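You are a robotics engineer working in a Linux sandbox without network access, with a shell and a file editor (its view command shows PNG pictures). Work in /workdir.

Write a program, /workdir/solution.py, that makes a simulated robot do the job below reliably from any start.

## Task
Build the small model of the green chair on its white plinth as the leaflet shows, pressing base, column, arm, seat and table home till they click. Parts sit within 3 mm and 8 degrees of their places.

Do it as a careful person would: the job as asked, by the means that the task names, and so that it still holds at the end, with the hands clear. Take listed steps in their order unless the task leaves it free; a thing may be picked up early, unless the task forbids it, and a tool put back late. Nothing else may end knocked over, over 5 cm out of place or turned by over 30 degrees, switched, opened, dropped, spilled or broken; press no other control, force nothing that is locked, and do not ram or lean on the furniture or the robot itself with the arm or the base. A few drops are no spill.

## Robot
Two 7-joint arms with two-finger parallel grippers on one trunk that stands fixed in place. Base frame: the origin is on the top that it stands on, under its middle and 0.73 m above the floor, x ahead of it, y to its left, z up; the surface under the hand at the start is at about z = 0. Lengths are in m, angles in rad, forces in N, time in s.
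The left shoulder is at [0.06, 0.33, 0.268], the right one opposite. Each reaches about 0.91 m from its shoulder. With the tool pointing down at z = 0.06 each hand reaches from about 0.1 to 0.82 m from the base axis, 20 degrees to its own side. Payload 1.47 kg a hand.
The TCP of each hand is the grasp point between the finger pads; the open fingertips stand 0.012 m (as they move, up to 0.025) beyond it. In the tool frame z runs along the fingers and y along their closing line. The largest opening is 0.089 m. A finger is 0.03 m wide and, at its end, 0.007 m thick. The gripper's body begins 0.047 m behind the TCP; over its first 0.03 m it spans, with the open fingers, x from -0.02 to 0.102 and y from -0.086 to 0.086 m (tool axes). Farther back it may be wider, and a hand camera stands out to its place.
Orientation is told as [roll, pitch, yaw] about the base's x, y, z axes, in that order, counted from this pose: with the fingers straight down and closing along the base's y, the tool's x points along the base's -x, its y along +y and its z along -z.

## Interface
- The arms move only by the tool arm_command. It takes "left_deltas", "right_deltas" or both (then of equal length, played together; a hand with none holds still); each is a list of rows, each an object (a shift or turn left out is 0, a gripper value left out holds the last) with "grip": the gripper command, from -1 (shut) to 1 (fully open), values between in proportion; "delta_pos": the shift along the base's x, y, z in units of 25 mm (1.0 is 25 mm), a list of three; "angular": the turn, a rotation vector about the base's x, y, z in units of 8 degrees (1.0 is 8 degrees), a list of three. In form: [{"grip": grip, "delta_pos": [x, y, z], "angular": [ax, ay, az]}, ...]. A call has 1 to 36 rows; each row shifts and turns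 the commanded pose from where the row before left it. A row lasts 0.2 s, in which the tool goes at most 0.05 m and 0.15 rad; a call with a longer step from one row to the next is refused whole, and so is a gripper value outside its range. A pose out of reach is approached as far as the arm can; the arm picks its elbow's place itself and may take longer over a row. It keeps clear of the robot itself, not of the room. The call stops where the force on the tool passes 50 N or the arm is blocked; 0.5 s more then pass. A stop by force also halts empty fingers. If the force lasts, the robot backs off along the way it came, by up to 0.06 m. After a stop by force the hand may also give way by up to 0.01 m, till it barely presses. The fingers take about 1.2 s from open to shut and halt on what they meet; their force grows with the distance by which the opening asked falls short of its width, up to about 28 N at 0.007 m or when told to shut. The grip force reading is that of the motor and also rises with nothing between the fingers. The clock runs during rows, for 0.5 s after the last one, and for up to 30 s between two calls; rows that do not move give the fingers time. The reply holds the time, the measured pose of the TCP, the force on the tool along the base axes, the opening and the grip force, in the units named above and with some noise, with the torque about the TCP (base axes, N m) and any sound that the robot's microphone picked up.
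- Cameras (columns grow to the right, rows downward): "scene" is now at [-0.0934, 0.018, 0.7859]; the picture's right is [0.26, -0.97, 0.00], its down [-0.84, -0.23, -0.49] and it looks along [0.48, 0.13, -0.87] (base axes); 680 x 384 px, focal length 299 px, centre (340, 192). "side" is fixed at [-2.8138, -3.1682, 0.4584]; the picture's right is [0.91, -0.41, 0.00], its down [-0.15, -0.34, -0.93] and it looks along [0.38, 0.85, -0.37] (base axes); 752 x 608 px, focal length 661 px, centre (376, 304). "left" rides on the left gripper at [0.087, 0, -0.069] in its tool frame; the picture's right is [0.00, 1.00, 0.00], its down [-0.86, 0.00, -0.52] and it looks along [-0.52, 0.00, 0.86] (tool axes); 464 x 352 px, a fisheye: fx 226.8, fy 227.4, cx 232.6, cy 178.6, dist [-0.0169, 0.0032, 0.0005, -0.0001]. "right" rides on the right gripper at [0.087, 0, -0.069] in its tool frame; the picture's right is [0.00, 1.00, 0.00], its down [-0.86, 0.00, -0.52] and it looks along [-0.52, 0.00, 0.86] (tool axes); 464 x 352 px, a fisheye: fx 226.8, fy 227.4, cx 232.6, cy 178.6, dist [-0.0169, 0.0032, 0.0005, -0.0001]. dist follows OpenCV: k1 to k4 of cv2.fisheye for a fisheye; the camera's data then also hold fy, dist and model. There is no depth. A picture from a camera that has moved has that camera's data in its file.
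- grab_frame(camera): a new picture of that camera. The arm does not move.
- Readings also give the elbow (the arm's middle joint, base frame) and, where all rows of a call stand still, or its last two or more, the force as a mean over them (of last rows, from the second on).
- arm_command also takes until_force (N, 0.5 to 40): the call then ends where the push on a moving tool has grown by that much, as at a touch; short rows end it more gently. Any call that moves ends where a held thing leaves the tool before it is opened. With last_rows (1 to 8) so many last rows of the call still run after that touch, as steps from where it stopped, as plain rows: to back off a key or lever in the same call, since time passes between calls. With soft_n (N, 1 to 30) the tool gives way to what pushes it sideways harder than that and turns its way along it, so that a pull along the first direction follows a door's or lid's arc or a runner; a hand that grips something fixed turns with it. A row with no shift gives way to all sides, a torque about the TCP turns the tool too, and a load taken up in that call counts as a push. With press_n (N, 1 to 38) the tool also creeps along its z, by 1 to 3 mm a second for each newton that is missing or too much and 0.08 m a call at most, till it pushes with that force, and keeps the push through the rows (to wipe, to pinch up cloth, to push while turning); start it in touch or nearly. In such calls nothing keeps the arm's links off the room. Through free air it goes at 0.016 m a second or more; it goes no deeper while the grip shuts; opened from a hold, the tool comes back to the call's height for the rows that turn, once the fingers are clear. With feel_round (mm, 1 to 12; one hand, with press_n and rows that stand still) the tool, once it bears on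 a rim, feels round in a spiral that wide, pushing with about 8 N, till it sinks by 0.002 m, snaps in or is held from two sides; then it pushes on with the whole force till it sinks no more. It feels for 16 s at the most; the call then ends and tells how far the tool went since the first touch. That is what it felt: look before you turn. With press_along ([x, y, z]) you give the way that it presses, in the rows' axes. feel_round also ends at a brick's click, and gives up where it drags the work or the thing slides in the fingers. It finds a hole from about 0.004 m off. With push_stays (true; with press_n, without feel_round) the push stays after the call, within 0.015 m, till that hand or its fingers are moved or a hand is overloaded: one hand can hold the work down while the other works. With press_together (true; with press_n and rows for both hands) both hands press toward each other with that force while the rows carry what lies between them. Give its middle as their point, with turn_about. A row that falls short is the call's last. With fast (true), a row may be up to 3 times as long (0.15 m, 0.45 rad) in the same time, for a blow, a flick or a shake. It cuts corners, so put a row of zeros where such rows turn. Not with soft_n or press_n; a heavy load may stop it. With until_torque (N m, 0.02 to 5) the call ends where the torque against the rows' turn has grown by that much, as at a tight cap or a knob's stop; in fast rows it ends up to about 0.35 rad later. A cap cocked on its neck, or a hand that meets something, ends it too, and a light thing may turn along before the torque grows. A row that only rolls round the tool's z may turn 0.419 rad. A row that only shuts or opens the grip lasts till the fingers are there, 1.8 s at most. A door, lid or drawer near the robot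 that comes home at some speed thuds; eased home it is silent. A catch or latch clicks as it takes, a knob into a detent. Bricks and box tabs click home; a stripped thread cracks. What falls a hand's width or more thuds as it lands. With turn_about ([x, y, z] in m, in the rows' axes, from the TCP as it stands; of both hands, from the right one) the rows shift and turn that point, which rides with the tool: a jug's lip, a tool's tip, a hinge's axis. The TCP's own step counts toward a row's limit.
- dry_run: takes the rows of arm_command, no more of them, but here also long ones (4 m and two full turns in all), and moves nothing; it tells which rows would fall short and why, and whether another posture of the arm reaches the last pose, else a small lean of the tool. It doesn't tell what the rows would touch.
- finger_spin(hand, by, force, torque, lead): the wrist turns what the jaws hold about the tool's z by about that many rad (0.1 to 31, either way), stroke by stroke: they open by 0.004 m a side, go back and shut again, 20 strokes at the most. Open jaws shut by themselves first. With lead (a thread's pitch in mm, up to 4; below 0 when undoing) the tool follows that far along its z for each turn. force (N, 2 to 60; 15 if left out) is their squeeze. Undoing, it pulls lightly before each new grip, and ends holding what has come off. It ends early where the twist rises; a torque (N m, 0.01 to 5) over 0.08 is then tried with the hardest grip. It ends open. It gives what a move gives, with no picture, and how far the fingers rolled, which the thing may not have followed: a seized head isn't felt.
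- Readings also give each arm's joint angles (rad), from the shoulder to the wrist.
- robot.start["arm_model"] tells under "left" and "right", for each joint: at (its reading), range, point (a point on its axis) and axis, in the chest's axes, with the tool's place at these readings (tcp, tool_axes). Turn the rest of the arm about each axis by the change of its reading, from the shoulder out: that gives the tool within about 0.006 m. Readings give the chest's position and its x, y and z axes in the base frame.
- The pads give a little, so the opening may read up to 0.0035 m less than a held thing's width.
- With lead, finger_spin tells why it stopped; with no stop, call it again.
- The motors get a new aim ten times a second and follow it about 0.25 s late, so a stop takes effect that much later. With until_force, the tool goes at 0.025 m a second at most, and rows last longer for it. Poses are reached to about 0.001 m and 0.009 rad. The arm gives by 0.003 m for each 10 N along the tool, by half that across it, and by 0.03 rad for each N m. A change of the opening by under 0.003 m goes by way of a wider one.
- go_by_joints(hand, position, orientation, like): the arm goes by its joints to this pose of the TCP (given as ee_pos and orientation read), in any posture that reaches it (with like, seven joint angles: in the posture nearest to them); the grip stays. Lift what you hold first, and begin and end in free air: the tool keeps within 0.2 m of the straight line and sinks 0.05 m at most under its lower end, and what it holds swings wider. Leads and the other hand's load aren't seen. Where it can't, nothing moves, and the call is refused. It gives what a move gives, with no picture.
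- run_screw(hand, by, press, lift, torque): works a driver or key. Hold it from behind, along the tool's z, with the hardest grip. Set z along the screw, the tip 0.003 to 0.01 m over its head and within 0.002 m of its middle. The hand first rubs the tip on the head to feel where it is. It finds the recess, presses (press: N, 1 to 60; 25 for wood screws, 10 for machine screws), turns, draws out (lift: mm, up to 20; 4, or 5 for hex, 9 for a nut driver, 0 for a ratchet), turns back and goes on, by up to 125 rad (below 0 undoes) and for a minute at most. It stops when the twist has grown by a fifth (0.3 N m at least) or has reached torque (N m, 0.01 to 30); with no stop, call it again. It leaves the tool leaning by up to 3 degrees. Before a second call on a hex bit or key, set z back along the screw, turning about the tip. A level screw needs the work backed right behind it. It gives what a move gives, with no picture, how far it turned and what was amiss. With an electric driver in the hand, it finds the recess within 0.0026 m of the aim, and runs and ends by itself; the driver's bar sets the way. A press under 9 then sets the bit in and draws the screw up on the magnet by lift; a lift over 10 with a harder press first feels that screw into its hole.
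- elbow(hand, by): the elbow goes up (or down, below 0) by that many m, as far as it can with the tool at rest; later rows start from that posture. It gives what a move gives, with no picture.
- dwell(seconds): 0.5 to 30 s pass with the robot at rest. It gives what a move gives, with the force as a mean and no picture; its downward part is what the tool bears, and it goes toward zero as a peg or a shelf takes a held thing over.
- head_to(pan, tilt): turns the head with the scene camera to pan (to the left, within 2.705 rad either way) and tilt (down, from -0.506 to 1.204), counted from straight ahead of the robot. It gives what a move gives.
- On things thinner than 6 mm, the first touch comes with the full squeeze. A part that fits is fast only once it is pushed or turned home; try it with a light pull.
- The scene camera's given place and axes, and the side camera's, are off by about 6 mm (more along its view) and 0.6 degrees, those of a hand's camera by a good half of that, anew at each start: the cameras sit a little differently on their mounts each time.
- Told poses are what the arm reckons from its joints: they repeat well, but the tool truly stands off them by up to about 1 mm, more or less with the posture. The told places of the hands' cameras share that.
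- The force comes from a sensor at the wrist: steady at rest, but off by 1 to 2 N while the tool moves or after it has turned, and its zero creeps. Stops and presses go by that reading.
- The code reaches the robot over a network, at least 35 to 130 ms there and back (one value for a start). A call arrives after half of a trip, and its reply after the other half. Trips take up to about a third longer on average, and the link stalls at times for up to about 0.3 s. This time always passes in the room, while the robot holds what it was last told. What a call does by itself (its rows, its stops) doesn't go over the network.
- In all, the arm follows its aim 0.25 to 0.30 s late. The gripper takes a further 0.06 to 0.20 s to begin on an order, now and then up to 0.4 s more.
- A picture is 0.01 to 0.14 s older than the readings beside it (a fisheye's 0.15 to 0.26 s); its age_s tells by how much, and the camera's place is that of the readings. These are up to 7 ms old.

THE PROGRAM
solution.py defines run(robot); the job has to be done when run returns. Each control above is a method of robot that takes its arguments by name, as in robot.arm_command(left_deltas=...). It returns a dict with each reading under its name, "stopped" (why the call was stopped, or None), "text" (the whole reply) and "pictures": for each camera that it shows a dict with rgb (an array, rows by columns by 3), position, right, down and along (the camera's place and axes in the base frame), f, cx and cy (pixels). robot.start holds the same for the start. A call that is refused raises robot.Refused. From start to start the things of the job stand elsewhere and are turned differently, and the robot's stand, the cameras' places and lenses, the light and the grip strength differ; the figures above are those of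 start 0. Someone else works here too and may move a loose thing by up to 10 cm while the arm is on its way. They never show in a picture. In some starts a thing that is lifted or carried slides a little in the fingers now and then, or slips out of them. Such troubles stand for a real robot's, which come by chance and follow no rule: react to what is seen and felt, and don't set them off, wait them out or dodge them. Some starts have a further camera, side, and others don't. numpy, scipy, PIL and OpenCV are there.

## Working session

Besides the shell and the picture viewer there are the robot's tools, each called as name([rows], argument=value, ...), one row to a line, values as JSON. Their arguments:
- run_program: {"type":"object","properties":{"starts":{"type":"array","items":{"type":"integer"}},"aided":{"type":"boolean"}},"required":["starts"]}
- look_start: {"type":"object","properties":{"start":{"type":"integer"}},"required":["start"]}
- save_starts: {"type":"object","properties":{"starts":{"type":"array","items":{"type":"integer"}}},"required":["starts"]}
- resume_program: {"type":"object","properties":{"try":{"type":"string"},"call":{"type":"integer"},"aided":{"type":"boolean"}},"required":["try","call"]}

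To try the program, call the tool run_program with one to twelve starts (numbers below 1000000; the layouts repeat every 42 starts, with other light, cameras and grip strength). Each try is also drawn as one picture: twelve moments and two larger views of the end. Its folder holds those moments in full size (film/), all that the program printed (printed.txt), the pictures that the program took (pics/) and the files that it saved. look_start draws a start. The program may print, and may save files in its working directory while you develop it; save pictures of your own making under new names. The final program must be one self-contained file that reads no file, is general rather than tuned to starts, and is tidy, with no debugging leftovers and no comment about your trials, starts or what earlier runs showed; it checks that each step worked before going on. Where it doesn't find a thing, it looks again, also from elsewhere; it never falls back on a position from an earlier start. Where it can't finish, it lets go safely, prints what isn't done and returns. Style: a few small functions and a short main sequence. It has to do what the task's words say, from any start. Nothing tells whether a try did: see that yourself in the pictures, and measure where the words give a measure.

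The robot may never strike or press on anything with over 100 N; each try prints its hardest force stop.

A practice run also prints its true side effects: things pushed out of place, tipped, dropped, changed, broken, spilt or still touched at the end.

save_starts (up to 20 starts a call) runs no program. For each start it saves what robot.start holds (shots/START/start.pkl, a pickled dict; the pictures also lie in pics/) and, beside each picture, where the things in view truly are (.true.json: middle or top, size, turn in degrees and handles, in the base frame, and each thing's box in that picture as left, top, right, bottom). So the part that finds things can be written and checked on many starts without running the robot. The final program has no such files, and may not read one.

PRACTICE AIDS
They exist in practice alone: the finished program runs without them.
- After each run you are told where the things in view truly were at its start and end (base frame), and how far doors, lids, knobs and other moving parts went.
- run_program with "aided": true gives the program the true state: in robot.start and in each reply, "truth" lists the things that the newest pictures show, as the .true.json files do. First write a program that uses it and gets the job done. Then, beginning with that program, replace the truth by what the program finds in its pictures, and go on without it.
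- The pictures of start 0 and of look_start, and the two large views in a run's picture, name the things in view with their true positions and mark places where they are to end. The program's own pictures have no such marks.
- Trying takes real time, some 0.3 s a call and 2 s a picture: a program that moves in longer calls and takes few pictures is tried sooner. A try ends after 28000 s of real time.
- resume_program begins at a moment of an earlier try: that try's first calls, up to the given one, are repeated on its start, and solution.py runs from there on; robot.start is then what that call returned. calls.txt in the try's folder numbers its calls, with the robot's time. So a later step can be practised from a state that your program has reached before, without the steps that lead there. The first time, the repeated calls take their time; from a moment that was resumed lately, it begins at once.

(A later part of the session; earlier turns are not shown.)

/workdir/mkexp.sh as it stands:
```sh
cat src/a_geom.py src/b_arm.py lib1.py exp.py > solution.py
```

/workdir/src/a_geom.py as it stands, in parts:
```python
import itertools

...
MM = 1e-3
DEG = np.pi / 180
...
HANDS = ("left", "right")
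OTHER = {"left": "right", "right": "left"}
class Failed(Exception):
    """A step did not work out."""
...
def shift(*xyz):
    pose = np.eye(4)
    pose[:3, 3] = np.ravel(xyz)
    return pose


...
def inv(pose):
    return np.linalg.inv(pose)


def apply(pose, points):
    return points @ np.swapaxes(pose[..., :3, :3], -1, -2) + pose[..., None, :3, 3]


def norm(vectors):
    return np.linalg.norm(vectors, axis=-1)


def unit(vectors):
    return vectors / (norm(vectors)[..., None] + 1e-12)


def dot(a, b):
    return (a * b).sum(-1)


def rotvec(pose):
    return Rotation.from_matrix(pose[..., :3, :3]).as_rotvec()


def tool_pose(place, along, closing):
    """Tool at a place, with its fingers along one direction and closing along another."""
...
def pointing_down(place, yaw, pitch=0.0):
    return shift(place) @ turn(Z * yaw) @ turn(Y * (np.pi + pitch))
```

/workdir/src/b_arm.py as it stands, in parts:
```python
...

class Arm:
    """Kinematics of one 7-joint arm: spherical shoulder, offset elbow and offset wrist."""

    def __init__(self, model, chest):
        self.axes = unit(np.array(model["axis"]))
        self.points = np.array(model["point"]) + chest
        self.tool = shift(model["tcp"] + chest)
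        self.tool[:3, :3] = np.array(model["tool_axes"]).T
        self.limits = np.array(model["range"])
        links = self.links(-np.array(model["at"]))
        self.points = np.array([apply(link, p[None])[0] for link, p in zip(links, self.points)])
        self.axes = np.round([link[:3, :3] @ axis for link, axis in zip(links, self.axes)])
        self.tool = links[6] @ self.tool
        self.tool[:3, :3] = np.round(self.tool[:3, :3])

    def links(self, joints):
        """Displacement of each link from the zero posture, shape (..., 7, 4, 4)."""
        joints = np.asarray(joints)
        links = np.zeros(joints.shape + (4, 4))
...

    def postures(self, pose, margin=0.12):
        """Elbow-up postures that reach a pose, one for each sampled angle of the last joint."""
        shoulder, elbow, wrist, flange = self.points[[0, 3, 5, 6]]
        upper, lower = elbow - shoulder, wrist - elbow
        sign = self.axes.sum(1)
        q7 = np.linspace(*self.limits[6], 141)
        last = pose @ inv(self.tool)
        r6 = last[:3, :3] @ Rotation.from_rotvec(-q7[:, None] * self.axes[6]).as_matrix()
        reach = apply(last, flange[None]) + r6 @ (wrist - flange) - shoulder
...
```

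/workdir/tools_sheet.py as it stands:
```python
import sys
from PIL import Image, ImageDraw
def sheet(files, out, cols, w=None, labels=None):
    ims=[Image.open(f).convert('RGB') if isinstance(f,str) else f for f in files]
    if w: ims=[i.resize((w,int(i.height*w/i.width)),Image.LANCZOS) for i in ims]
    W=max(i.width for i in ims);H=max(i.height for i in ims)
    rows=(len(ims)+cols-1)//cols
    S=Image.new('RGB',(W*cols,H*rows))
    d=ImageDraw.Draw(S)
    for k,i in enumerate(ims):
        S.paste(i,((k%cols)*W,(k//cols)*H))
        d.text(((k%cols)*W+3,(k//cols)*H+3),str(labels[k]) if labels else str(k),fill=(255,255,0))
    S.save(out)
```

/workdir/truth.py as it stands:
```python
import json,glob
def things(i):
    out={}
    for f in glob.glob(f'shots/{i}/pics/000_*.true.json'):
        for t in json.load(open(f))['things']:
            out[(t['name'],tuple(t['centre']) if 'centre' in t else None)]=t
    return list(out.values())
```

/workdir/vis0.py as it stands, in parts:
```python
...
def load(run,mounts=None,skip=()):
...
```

View /workdir/tmp/s.png

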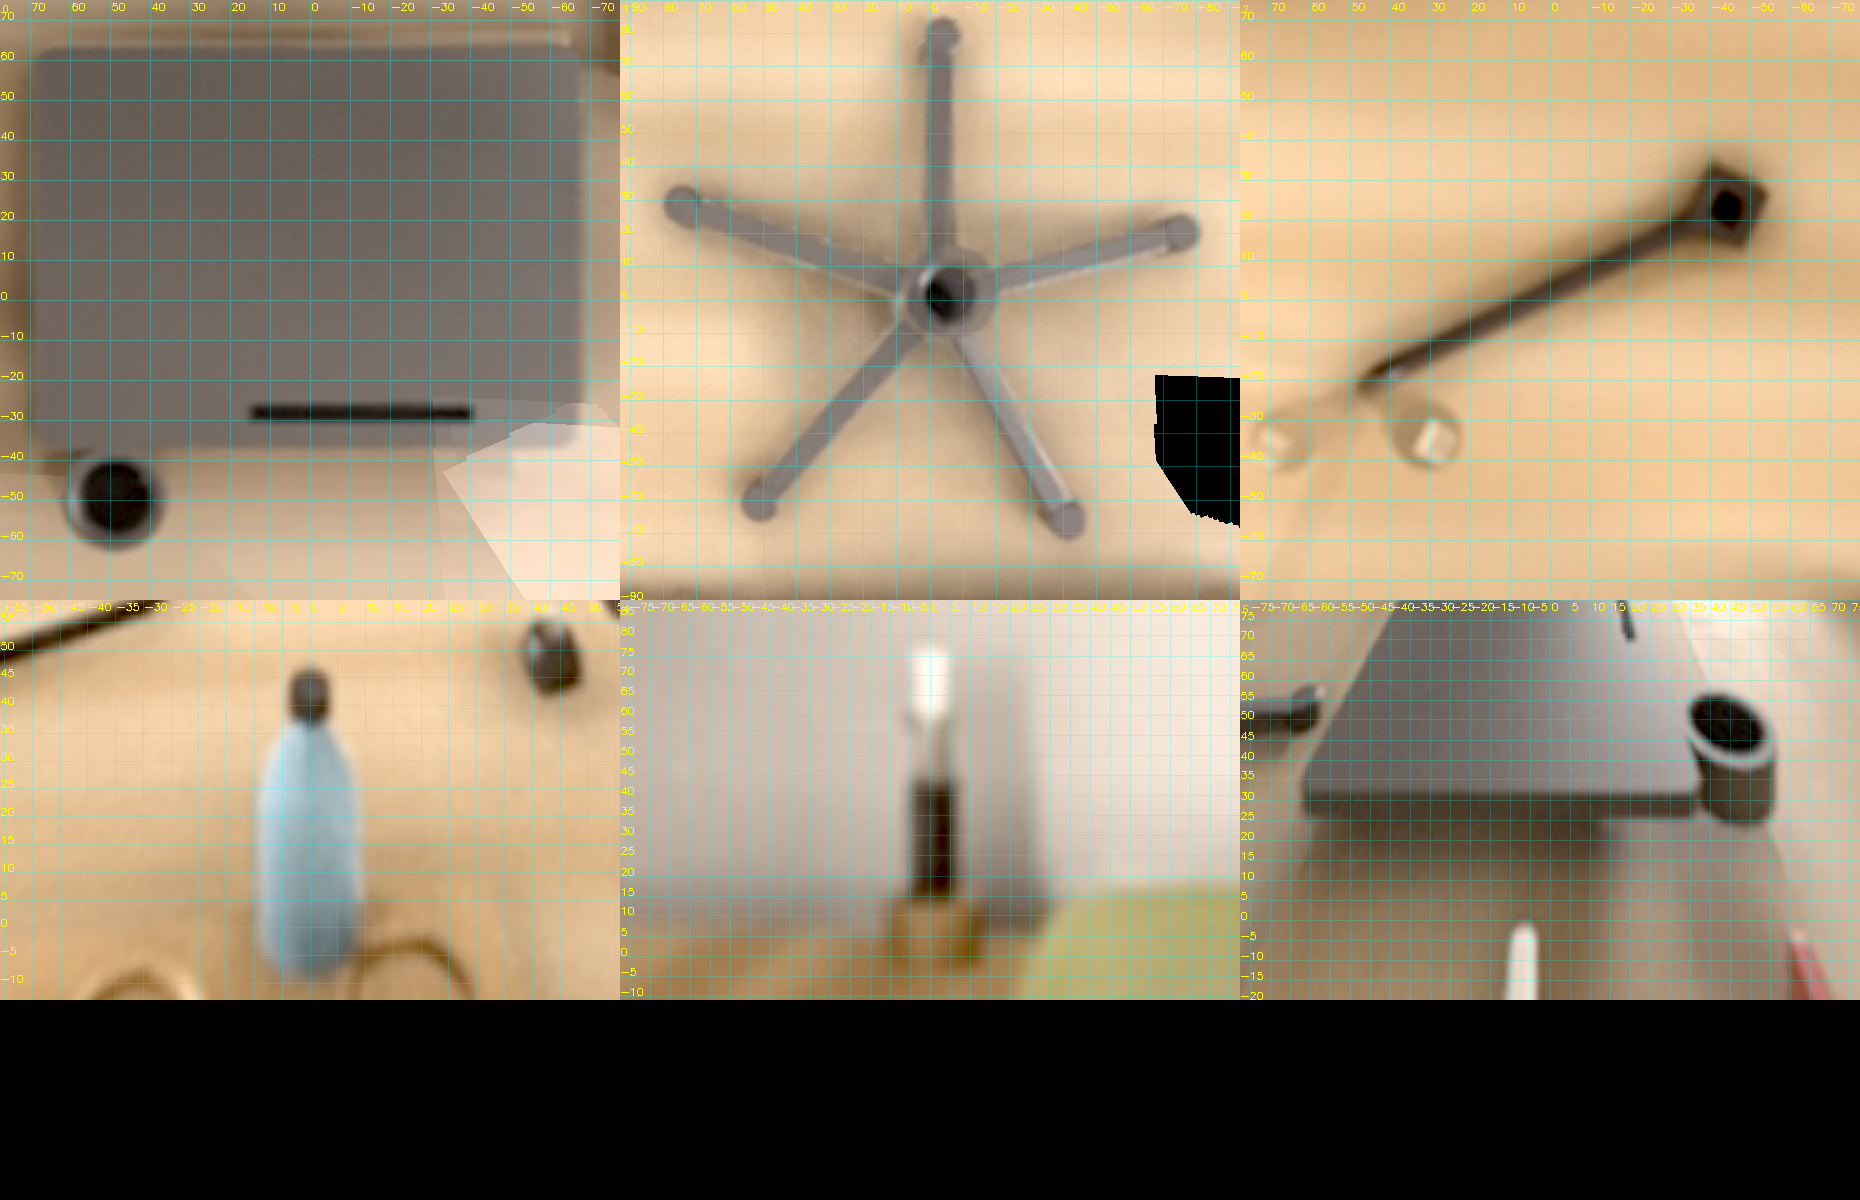

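```bash
cd /workdir; mv src/b_arm.py src/d_arm.py; sed -i 's/^import itertools/import functools\nimport itertools/' src/a_geom.py
cat > src/b_shape.py <<'E'
# ---------------------------------------------------------------- shapes

def box(x, y, z):
    return np.array(list(itertools.product(x, y, z)), float)


def lathe(profile, at=(0, 0), sides=16):
    """Solid of revolution about a vertical axis, from (radius, height) pairs."""
    angles = np.arange(sides) * 2 * np.pi / sides
    return np.array([(at[0] + r * np.cos(a), at[1] + r * np.sin(a), z) for r, z in profile for a in angles])


def rod(start, end, radius):
    frame = tool_pose(start, np.subtract(end, start), np.array([0.3, 0.9, 0.1]))
    return apply(frame, lathe([(radius, 0), (radius, norm(np.subtract(end, start)))], sides=12))


def thinned(points, spacing):
    return points[np.unique(np.round(points / spacing).astype(np.int64) @ [1, 1 << 20, 1 << 40], True)[1]]


def surface_points(hull, spacing):
    points = []
    for corners in hull.points[hull.simplices]:
        n = int(np.ceil(norm(corners - np.roll(corners, 1, 0)).max() / spacing * 1.4))
        u, v = np.triu_indices(n + 1)
        points.append(np.column_stack([u, v - u, n - v]) / n @ corners)
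    return np.concatenate(points)


def edge_points(hull, spacing):
    """Rows of (point, edge direction, normal of one face, normal of the other face)."""
    rows = []
    for face, neighbours in enumerate(hull.neighbors):
        for other in neighbours[neighbours > face]:
            n1, n2 = hull.equations[[face, other], :3]
            a, b = hull.points[list(set(hull.simplices[face]) & set(hull.simplices[other]))]
            n = max(1, round(norm(b - a) / spacing)) if n1 @ n2 < 0.99999 else 0
            rows += [(a + (b - a) * (k + 0.5) / n, b - a, n1, n2) for k in range(n)]
    return np.array(rows)


class Shape:
    """A rigid body of convex pieces (corner lists in mm). `plain` pieces lack the body's colour."""

    def __init__(self, pieces, plain=(), spacing=2.5):
        self.hulls = [ConvexHull(np.asarray(piece) * MM) for piece in [*pieces, *plain]]
        self.coloured, self.spacing = len(pieces), spacing * MM
        self.corners = np.concatenate([hull.points for hull in self.hulls])
        self.middle = (self.corners.min(0) + self.corners.max(0)) / 2
        self.radius = norm(self.corners - self.middle).max()
        planes = [np.unique(hull.equations.round(6), axis=0) for hull in self.hulls]
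        self.planes, self.starts = np.concatenate(planes), np.cumsum([0] + [len(p) for p in planes[:-1]])

    @functools.cached_property
    def points(self):
        faces = [surface_points(hull, self.spacing) for hull in self.hulls]
        return thinned(np.concatenate([self.corners] + faces), self.spacing)

    @functools.cached_property
    def edges(self):
        return np.concatenate([edge_points(hull, self.spacing) for hull in self.hulls[:self.coloured]])

    def distance(self, points):
        """Lower bound of the distance of each point; negative inside."""
        heights = self.planes[:, :3] @ points.T + self.planes[:, 3:]
        return np.maximum.reduceat(heights, self.starts).min(0)

    def depth(self, eye, rays):
        """Distance along each ray to its first hit; infinite for a miss."""
        slope = self.planes[:, :3] @ rays.T + 1e-12
        cross = -(self.planes[:, :3] @ eye + self.planes[:, 3])[:, None] / slope
        enter = np.maximum.reduceat(np.where(slope < 0, cross, -np.inf), self.starts)
        leave = np.minimum.reduceat(np.where(slope > 0, cross, np.inf), self.starts)
        return np.where((enter < leave) & (enter > 0), enter, np.inf).min(0)

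    def outline(self, eye, pixel):
        """Points of the outline seen from an eye, and the outward direction at each."""
        point, edge, n1, n2 = self.edges.transpose(1, 0, 2)
        rim = dot(point - eye, n1) * dot(point - eye, n2) < 0
        point, out = point[rim], unit(np.cross(edge[rim], point[rim] - eye))
        out *= np.sign(dot(out, (n1 + n2)[rim]))[:, None]
        for step in (0.4, 2.5):
            free = np.isinf(self.depth(eye, unit(point - eye) + out * pixel * step))
            point, out = point[free], out[free]
        return point, out


def fingertip(opening):
    """How far the fingertips stand beyond the TCP."""
    return np.interp(opening, [0, 0.03, 0.06, 0.089], [0.0245, 0.0245, 0.0205, 0.012])


@functools.cache
def gripper_shape(opening_mm):
    half, tip = opening_mm / 2, fingertip(opening_mm * MM) / MM
    knuckle = np.interp(opening_mm, [0, 30, 89], [-36, -44, -62])
    finger = [box((-16, 16), (half, half + 7), (tip - 12, tip)),
              box((-16, 16), (half, half + 13), (tip - 42, tip - 11)),
              np.r_[box((-13, 13), (half, half + 13), (tip - 42, -60)),
                    box((-9, 9), [min(half + 50, 87)], (knuckle, knuckle - 15))]]
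    body = [box((-33, 33), (-51, 51), (-110, -45)), lathe([(44, -160), (48, -100)], sides=8),
            box((-62, -30), (-20, 20), (-124, -78)),
            [(x, y, z) for x, z in [(71, -77), (88, -64), (101, -64), (112, -85), (92, -100), (35, -128), (35, -108)]
             for y in (-18, 18)]]
    return Shape(finger + [piece * [1, -1, 1] for piece in finger] + body, spacing=8)


def gripper(opening):
    return gripper_shape(round(opening / MM))


E
cat >> src/d_arm.py <<'E'
# ---------------------------------------------------------------- keeping clear

class Surroundings:
    """What one arm has to keep clear of: walls (planes), things (points) and robot parts (spheres)."""

    def __init__(self, arm, walls, points, spheres):
        self.arm, self.walls, self.spheres = arm, walls, spheres
        self.tree = cKDTree(np.r_[points, [[0, 0, -9]]], balanced_tree=False)

    def wall_gap(self, points):
        return (points @ self.walls[:, :3].T + self.walls[:, 3]).min(-1)

    def sphere_gap(self, points):
        return (norm(points[..., None, :] - self.spheres[:, :3]) - self.spheres[:, 3]).min(-1)

    def arm_gap(self, joints):
        """Least clearance of the moving links in each posture."""
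        spheres = self.arm.spheres(joints)
        centres, radii = spheres[..., self.arm.link > 0, :3], spheres[..., self.arm.link > 0, 3]
        gap = np.minimum(self.wall_gap(centres), self.tree.query(centres, distance_upper_bound=0.1)[0])
        gap = (np.minimum(np.minimum(gap, centres[..., 2]), self.sphere_gap(centres) - 0.01) - radii).min(-1)
        wrist, base = spheres[..., self.arm.link > 4, None, :], spheres[..., None, self.arm.link < 2, :]
        own = norm(wrist[..., :3] - base[..., :3]) - wrist[..., 3] - base[..., 3]
        return np.minimum(gap, own.min((-1, -2)))

    def hand_gap(self, pose, opening, joints=None):
        """Least clearance of the gripper; walls and the robot itself count as nearer than they are."""
        shape, local = gripper(opening), inv(pose)
        corners = apply(pose, shape.corners)
        spheres = self.spheres
        if joints is not None:
            spheres = np.r_[spheres, self.arm.spheres(joints)[self.arm.link < 5]]
        gap = min(self.wall_gap(corners).min() - 0.005, corners[:, 2].min(),
                  (shape.distance(apply(local, spheres[:, :3])) - spheres[:, 3]).min() - 0.015)
        near = self.tree.data[self.tree.data[:, 2] > corners[:, 2].min() - 0.03]
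        near = near[((near > corners.min(0) - 0.03) & (near < corners.max(0) + 0.03)).all(1)]
        return min(gap, shape.distance(apply(local, near)).min()) if len(near) and gap > 0 else gap

    def load_gap(self, points):
        gap = np.minimum(self.tree.query(points, distance_upper_bound=0.04)[0], points[:, 2])
        return min(gap.min(), self.wall_gap(points).min(), self.sphere_gap(points).min())

    def postures(self, pose, opening, near):
        """Clear postures for a pose, the most comfortable first."""
        joints = self.arm.postures(pose)
        if len(joints):
            gap, links = self.arm_gap(joints), self.arm.links(joints)
            to_limit = np.minimum(joints - self.arm.limits[:, 0], self.arm.limits[:, 1] - joints)
            cost = (2 * links[:, 2, 2, 1] ** 2 + 0.1 * joints[:, 2] ** 2 + 0.1 * joints[:, 4] ** 2
                    + 0.05 * norm(joints - near) ** 2 + 600 * np.maximum(0.06 - gap, 0) ** 2
                    + 3 * (np.maximum(0.4 - to_limit, 0) ** 2).sum(1))
            order = [k for k in np.argsort(cost) if gap[k] > ARM_GAP]
            yield from (joints[k] for k in order[:24:3] if self.hand_gap(pose, opening, joints[k]) > 0)

    def slack(self, joints, opening, load):
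        """Clearances of arm, hand and load, each as a share of what travelling needs."""
        pose = self.arm.pose(joints)
        gaps = [self.arm_gap(joints) / ARM_GAP, self.hand_gap(pose, opening, joints) / TRAVEL_GAP,
                self.load_gap(apply(pose, load)) / TRAVEL_GAP if len(load) else 1]
        return np.minimum(gaps, 1)

    def routes(self, start, goal, opening, load):
        """Lists of postures that lead from start to goal through free air, the simplest first."""
        needed = {tuple(q): self.slack(q, opening, load) - 0.1 for q in (start, goal)}

        @functools.cache
        def free(a, b):
            need = np.minimum(needed.get(a, 0.9), needed.get(b, 0.9))
            steps = np.linspace(a, b, int(norm(np.subtract(a, b) * LEVERS) / 0.012) + 3)
            return ((self.arm_gap(steps) / ARM_GAP >= np.ravel(need)[0]).all() and
                    all((self.slack(q, opening, load) >= need).all() for q in RANDOM.permutation(steps)))

        for attempt in range(120):
            route = [start] + self.detour(start, goal, opening, attempt) + [goal]
            if all(free(tuple(a), tuple(b)) for a, b in zip(route, route[1:])):
                yield route[1:]

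    def detour(self, start, goal, opening, attempt):
        """Postures in between: none at first, then raised ends, then ever more varied ones."""
        if attempt == 0:
            return []
        if attempt > 8 and attempt % 2:
            return [np.clip(start + (goal - start) * RANDOM.uniform(0, 1, 7) + RANDOM.normal(0, 0.25, 7),
                            *(self.arm.limits + [0.15, -0.15]).T)]
        poses, vias = self.arm.pose(np.array([start, goal])), []
        top = poses[:, 2, 3].max() + (0.04 * (attempt - 1) if attempt < 6 else RANDOM.uniform(0, 0.2))
        for joints, pose in zip((start, goal), poses):
            step = Z * (top - pose[2, 3]) + (attempt >= 6) * RANDOM.normal(0, 0.05, 3) * (X + Y)
            if norm(step) > 0.01:
                vias += itertools.islice(self.postures(shift(step) @ pose, opening, joints), 1)
        return vias


E
python3 - <<'E'
s=open('/workdir/src/d_arm.py').read()
s=s.replace('''class Arm:''','''# Spheres (x, y, z, radius in mm from the shoulder) round each link of the left arm at zero joint angles.
LINK_SPHERES = [
    [(0, 0, -280, 64), (0, 0, -210, 50), (0, 0, -160, 50), (0, 0, -110, 50), (0, 0, -55, 52), (0, 0, 0, 62)],
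    [(0, -50, 0, 52), (0, -85, 0, 52), (0, -90, 55, 48), (0, -80, 110, 52), (0, -40, 115, 52), (0, 0, 125, 58),
     (0, 0, 175, 48)],
    [(0, 0, 220, 50), (20, 0, 260, 52), (52, 0, 293, 54), (52, 40, 293, 46)],
    [(52, 82, 293, 48), (15, 85, 335, 44), (-22, 80, 375, 48), (-25, 40, 380, 46), (-25, 0, 385, 52),
     (-25, 0, 440, 45)],
    [(-25, 0, 490, 44), (-25, 0, 535, 44), (-25, 30, 585, 40), (-25, 42, 635, 44)],
    [(-25, -10, 635, 43), (-25, -50, 635, 45), (-65, -35, 635, 45), (-101, 0, 630, 52), (-101, 0, 680, 43),
     (-101, 0, 720, 43)]]
MAST = np.array([(-0.11, 0, z, 0.075) for z in np.arange(0, 0.85, 0.07)])
LEVERS = np.array([0.5, 0.5, 0.4, 0.5, 0.3, 0.3, 0.12])
ARM_GAP, TRAVEL_GAP = 0.018, 0.015
RANDOM = np.random.default_rng(0)


class Arm:''')
s=s.replace('''        self.tool[:3, :3] = np.round(self.tool[:3, :3])
''','''        self.tool[:3, :3] = np.round(self.tool[:3, :3])
        self.link = np.repeat(range(6), [len(spheres) for spheres in LINK_SPHERES])
        self.body = np.concatenate(LINK_SPHERES) * MM * [1, np.sign(self.points[0, 1]), 1, 1]
        self.body[:, :3] += self.points[0]
''')
s=s.replace('''    def postures(self, pose, margin''','''    def spheres(self, joints):
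        centres = apply(self.links(joints)[..., self.link, :, :], self.body[:, None, :3])[..., 0, :]
        return np.concatenate([centres, self.body[:, 3:] + 0 * centres[..., :1]], -1)

    def postures(self, pose, margin''')
open('/workdir/src/d_arm.py','w').write(s)
E
cat > src/g_robot.py <<'E'
# ---------------------------------------------------------------- the robot

class Rig:
    """The robot, with its newest readings and with what it knows of the room."""

    def __init__(self, robot):
        self.robot, self.reading = robot, robot.start
        chest = np.array(robot.start["chest position"])
        self.arms = {hand: Arm(robot.start["arm_model"][hand], chest) for hand in HANDS}
        self.aim = {hand: self.pose(hand) for hand in HANDS}
        self.mounts = {hand: np.eye(4) for hand in HANDS}
        self.loads = {}
        self.things = []
        self.walls = np.array([[0.0, 0, 1, 0]])
        self.sounds = ""

    def call(self, control, **arguments):
        self.reading = getattr(self.robot, control)(**arguments)
        for hand, (thing, grasp) in self.loads.items():
            thing.pose = self.pose(hand) @ inv(grasp)
        return self.reading["stopped"]

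    def pose(self, hand):
        pose = shift(self.reading[hand + "_ee_pos"])
        pose[:3, :3] = Rotation.from_euler("xyz", self.reading[hand + "_orientation"]).as_matrix() * [-1, 1, -1]
        return pose

    def joints(self, hand):
        return np.array(self.reading[hand + "_joint angles"])

    def opening(self, hand):
        return self.reading[hand + "_grip_width"]

    def force(self, hand):
        return np.array(self.reading[hand + "_contact_force"])

    def surroundings(self, hand, without=(), other_joints=None):
        other = OTHER[hand]
        joints = self.joints(other) if other_joints is None else other_joints
        without = [*without, self.loads.get(hand, [None])[0]]
        points = [thing.points() for thing in self.things if thing not in without]
        points.append(apply(self.arms[other].pose(joints), gripper(self.opening(other)).points))
        base = self.arms[hand].body[self.arms[hand].link == 0]
        spheres = np.r_[MAST, self.arms[other].spheres(joints)]
        return Surroundings(self.arms[hand], self.walls, np.concatenate(points), spheres)

    def load_points(self, hand):
        if hand not in self.loads:
            return np.zeros((0, 3))
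        thing, grasp = self.loads[hand]
        return apply(inv(grasp), thinned(thing.shape.points, 8 * MM))

    def travel(self, hand, pose):
        """Go to a pose through free air, by the joints."""
        room, opening = self.surroundings(hand), self.opening(hand)
        for goal in itertools.islice(room.postures(pose, opening, self.joints(hand)), 3):
            for _ in range(3):
                route = next(room.routes(self.joints(hand), goal, opening, self.load_points(hand)), None)
                if route is None:
                    break
                if all(self.swing(hand, joints) for joints in route):
                    return
                room.spheres[:, 3] += 0.01
        raise Failed(f"the {hand} arm finds no free way")

    def swing(self, hand, goal):
        """One straight stretch in joint space, halved where the tool would bow out too far."""
        path = self.arms[hand].pose(np.linspace(self.joints(hand), goal, 9))
        places = path[:, :3, 3]
        bow = norm(places - np.linspace(places[0], places[-1], 9)).max()
        if bow > 0.12 or places[:, 2].min() < places[[0, -1], 2].min() - 0.03:
            return self.swing(hand, (self.joints(hand) + goal) / 2) and self.swing(hand, goal)
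        orientation = Rotation.from_matrix(path[-1, :3, :3] * [-1, 1, -1]).as_euler("xyz")
        try:
            stopped = self.call("go_by_joints", hand=hand, position=places[-1].tolist(),
                                orientation=orientation.tolist(), like=goal.tolist())
        except self.robot.Refused as refusal:
            log("refused", hand, refusal, self.joints(hand), goal)
            return False
        if stopped: log("SWING STOPPED", hand, stopped, self.joints(hand))
        self.aim[hand] = self.pose(hand) if stopped else path[-1]
        return not stopped

    def slide(self, hand, pose, step=0.015, **limits):
        """Go to a pose in a straight line; tells whether something stopped the hand."""
        way, swing = (pose - self.aim[hand])[:3, 3], rotvec(pose @ inv(self.aim[hand]))
        count = int(np.clip(np.ceil(max(norm(way) / step, norm(swing) / 0.1)), 1, 36))
        row = {"delta_pos": (way / count / 0.025).tolist(), "angular": (swing / count / (8 * DEG)).tolist()}
        stopped = self.call("arm_command", **{hand + "_deltas": [row] * count}, **limits)
        self.aim[hand] = self.pose(hand) if stopped else pose
        return stopped

    def nudge(self, hand, way, step=0.015, **limits):
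        return self.slide(hand, shift(way) @ self.aim[hand], step, **limits)

    def grip(self, hand, opening):
        self.call("arm_command", **{hand + "_deltas": [{"grip": float(np.clip(opening / WIDE * 2 - 1, -1, 1))}]})
        return self.opening(hand)

    def picture(self, hand):
        self.call("dwell", seconds=0.5)
        return self.view(hand, self.robot.grab_frame(camera=hand)["pictures"][hand])


E
cat > lib2.py <<'E'
import pickle, time
WIDE=.089
def log(*a): print(*[np.round(x,3).tolist() if isinstance(x,np.ndarray) else x for x in a])
class Thing:
    def __init__(s,shape,pose): s.shape=shape; s.pose=pose
    def points(s): return apply(s.pose,s.shape.points)
CAM=shift(0.0866,0,-0.069); CAM[:3,:3]=np.array([[0,1,0],[-0.8557,0,-0.5175],[-0.5175,0,0.8557]]).T
def look_pose(c,d,dist,up=-Z):
    d=unit(np.array(d,float)); right=unit(np.cross(d,up)); T=shift(np.array(c)-d*dist); T[:3,:3]=np.column_stack([right,np.cross(d,right),d])
    return T@inv(CAM)
PIN=np.array([.410,.104,0])
class Bot(Rig):
    def __init__(s,robot):
        if 'arm_model' not in robot.start: robot.start['arm_model']=pickle.load(open('/workdir/shots/0/start.pkl','rb'))['arm_model']
        Rig.__init__(s,robot); s.shots=[]
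        s.walls=np.array([[0,-1,0,.485],[-1,0,0,.75]])
        s.things=[Thing(Shape([[(x,y,z) for x,z in((535,0),(670,266),(735,0)) for y in(-106,314)]],spacing=10),np.eye(4))]
    def add(s,x,y,z): t=Thing(Shape([box(x,y,z)],spacing=6),np.eye(4)); s.things.append(t); return t
    def go(s,h,T):
        try: s.travel(h,T); return True
        except Failed as e: print(e); return False
    def show(s,h,tag=''):
        L=s.reading; extra={k:v for k,v in L.items() if not k.startswith(('stopped','left','right','chest','head')) and k not in('pictures','truth','text','stopped','clock','arm_model')}
        print(tag,np.round(np.array(L[h+'_ee_pos'])*1e3,1),'F',L[h+'_contact_force'],'T',L[h+'_torque'],'w',L[h+'_grip_width'],extra or '','STOP' if L['stopped'] else '')
    def truth(s,*names,h='scene'):
        r=s.robot.grab_frame(camera=h)
        print([(t['name'][6:],t['centre'],t['yaw'],t['tilt'],t['foot_top_z']) for t in r['truth'] if t['name'][6:] in names])
    def pic(s,h,tag=''):
        s.call('dwell',seconds=.5); r=s.robot.grab_frame(camera=h)
        s.shots.append(dict(hand=h,tag=tag,pic=r['pictures'][h],truth=r.get('truth'),read={k:v for k,v in s.reading.items() if k not in('pictures','truth')}))
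        pickle.dump(s.shots,open('shots.pkl','wb'))
    def park(s,h): s.go(h,pointing_down([.35,.30,.55],-180*DEG) if h=='left' else pointing_down([.4,-.35,.4],-180*DEG))
    def exhibit(s,h,tag,poses,c,dist=.14,els=(15,)):
        o=OTHER[h]; sg=-1 if o=='left' else 1
        s.go(h,poses[0]); s.grip(o,WIDE)
        for el in els:
            if not s.go(o,look_pose(c,[0,sg*np.cos(el*DEG),np.sin(el*DEG)],dist)): continue
            for k,T in enumerate(poses):
                if k==0 or s.go(h,T): s.pic(o,f'{tag} {el}')
            poses=poses[::-1]
        s.pic(h,tag+' own'); s.park(o)
    def steps(s,h,n,d=.0015,fmax=25):
        f0=s.force(h)
        for k in range(n):
            st=s.nudge(h,[0,0,-d]); s.show(h)
            if st or norm(s.force(h)-f0)>fmax: break
E
echo 'cat src/a_geom.py src/b_shape.py src/d_arm.py src/g_robot.py lib2.py exp.py > solution.py' > mkexp.sh
cat > exp.py <<'E'
def run(robot):
    b=Bot(robot); h='right'
    b.add((370,520),(300,420),(0,137))
    b.go(h,pointing_down([.419,.104,.125],-180*DEG))
    b.nudge(h,[0,0,-.02],until_force=4); b.show(h)
    b.steps(h,16)
    b.truth('star base','castor')
    b.grip(h,.04); b.nudge(h,[0,0,.08]); b.truth('star base')
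    b.add((330,500),(20,190),(0,76))
    b.grip(h,.089); b.park('left')
    for az in (60,90):
        if b.go(h,look_pose([.34,.443,.07],[np.cos(az*DEG),np.sin(az*DEG),-.45],.16)): b.pic(h,'column close')
E
sh mkexp.sh
```

```text
(no output)
```

resume_program(try="010_start0", call=120, aided=true)

```text
start 0: the program ran to its end; ended at 177 s after 24 calls; force stops 0; side effects: none; picture: runs/012_start0/film.png
truly, at the start (base frame, m): model castor middle [0.177, 0.325, 0.011], turned -102.0 degrees; model castor middle [0.279, 0.225, 0.011], turned 33.0 degrees; model castor middle [0.163, -0.056, 0.011], turned -21.0 degrees; model castor middle [0.239, 0.105, 0.024], turned 111.0 degrees; model castor middle [0.157, 0.253, 0.011], turned -165.0 degrees; model tablet middle [0.276, -0.086, 0.03], turned -90.0 degrees; model bottle middle [0.224, 0.179, 0.035], turned -9.0 degrees; model sign middle [0.228, -0.086, 0.027], turned -90.0 degrees; model star base middle [0.439, -0.164, 0.022], turned -93.0 degrees; model column middle [0.34, 0.443, 0.051], turned -91.0 degrees; model swing arm middle [0.128, 0.104, 0.043], turned -117.0 degrees; model seat middle [0.445, 0.361, 0.077], turned -91.0 degrees; model table middle [0.272, -0.216, 0.027], turned -90.0 degrees; leaflet middle [0.635, 0.104, 0.133], turned -90.0 degrees; model parts board middle [0.377, 0.372, 0.014], turned -91.0 degrees; castor strip middle [0.239, 0.104, 0.007], turned -90.0 degrees
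truly, at the end (base frame, m): model castor middle [0.433, 0.028, 0.027], turned -169.0 degrees; model castor middle [0.345, 0.151, 0.027], turned -22.0 degrees; model castor middle [0.489, 0.104, 0.027], turned -114.0 degrees; model castor middle [0.434, 0.18, 0.027], turned 117.0 degrees; model castor middle [0.344, 0.057, 0.027], turned 126.0 degrees; model tablet middle [0.276, -0.086, 0.03], turned -90.0 degrees; model bottle middle [0.224, 0.179, 0.035], turned -9.0 degrees; model sign middle [0.31, 0.104, 0.031], turned -90.0 degrees; model star base middle [0.417, 0.104, 0.054], turned -90.0 degrees; model column middle [0.34, 0.443, 0.051], turned -91.0 degrees; model swing arm middle [0.128, 0.104, 0.043], turned -117.0 degrees; model seat middle [0.445, 0.361, 0.077], turned -91.0 degrees; model table middle [0.272, -0.215, 0.027], turned -90.0 degrees; leaflet middle [0.635, 0.104, 0.133], turned -90.0 degrees; castor strip middle [0.239, 0.104, 0.007], turned -90.0 degrees; model parts board middle [0.377, 0.372, 0.014], turned -91.0 degrees
 [418.6 103.7 104.6] F [-0.1, -0.2, -0.2] T [0.05, 0.0, 0.0] w 0.0227  
 [419.1 103.8 103.8] F [0.2, 0.0, 0.1] T [-0.01, 0.03, 0.0] w 0.0227  
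 [419.  104.  102.2] F [0.2, 0.1, -0.1] T [-0.02, 0.04, 0.0] w 0.0227  
 [419.  104.2 101.1] F [-0.4, -0.3, 1.2] T [-0.03, 0.1, 0.0] w 0.0227  
 [419.  103.7  98.2] F [-0.5, 0.1, 0.1] T [-0.01, -0.01, 0.0] w 0.0227  
 [418.6 103.9  97.5] F [-0.2, -0.1, 0.0] T [0.01, 0.03, 0.0] w 0.0227  
 [418.5 104.1  96.2] F [-0.4, 0.1, 0.0] T [0.0, -0.04, -0.01] w 0.0227  
 [418.5 103.9  94.8] F [-0.4, 0.3, 0.0] T [-0.05, -0.01, 0.0] w 0.0227  
 [418.6 104.   93.9] F [-0.7, -0.2, 1.2] T [0.01, -0.04, -0.01] w 0.0227  
 [418.3 103.7  92.9] F [-1.7, -1.0, 2.7] T [-0.02, 0.01, -0.01] w 0.0227 {'heard': 'snap'} 
 [418.3 103.7  92.9] F [-4.1, -3.5, 7.1] T [-0.06, 0.09, 0.0] w 0.0227  
 [418.3 103.7  92.9] F [-4.9, -4.2, 8.9] T [-0.09, 0.12, 0.0] w 0.0227  
 [418.3 103.7  92.9] F [-5.3, -5.1, 10.8] T [-0.11, 0.19, -0.01] w 0.0227  
 [418.4 103.8  92.8] F [-6.6, -6.6, 14.4] T [-0.18, 0.25, 0.0] w 0.0227  
 [418.4 103.8  92.8] F [-7.2, -7.7, 16.2] T [-0.16, 0.28, 0.01] w 0.0227  
 [418.4 103.8  92.8] F [-8.4, -9.4, 19.6] T [-0.22, 0.35, 0.02] w 0.0227  
 [418.5 103.9  92.2] F [-8.5, -9.9, 20.5] T [-0.21, 0.37, 0.07] w 0.0227  
[('castor', [0.433, 0.028, 0.027], -169.0, 0, [0.016, 0.038]), ('castor', [0.345, 0.151, 0.027], -22.0, 0, [0.016, 0.038]), ('castor', [0.489, 0.104, 0.027], -114.0, 0, [0.016, 0.038]), ('castor', [0.434, 0.18, 0.027], 117.0, 0, [0.016, 0.038]), ('castor', [0.344, 0.057, 0.027], 126.0, 0, [0.016, 0.038]), ('star base', [0.417, 0.104, 0.054], -90.0, 0, [0.032, 0.076])]
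[('star base', [0.417, 0.104, 0.054], -90.0, 0, [0.032, 0.076])]
the right arm finds no free way
the right arm finds no free way
```

```bash
cd /workdir; ls; wc -l src/* lib2.py exp.py vis0.py truth.py; cat mkexp.sh
```

```text
exp.py
lib0.py
lib1.py
lib2.py
mkexp.sh
pics
runs
shots
solution.py
src
start0
tmp
tools_sheet.py
truth.py
vis0.py
   72 src/a_geom.py
  112 src/b_shape.py
  181 src/d_arm.py
  104 src/g_robot.py
   46 lib2.py
   12 exp.py
  104 vis0.py
    7 truth.py
  638 total
cat src/a_geom.py src/b_shape.py src/d_arm.py src/g_robot.py lib2.py exp.py > solution.py
```

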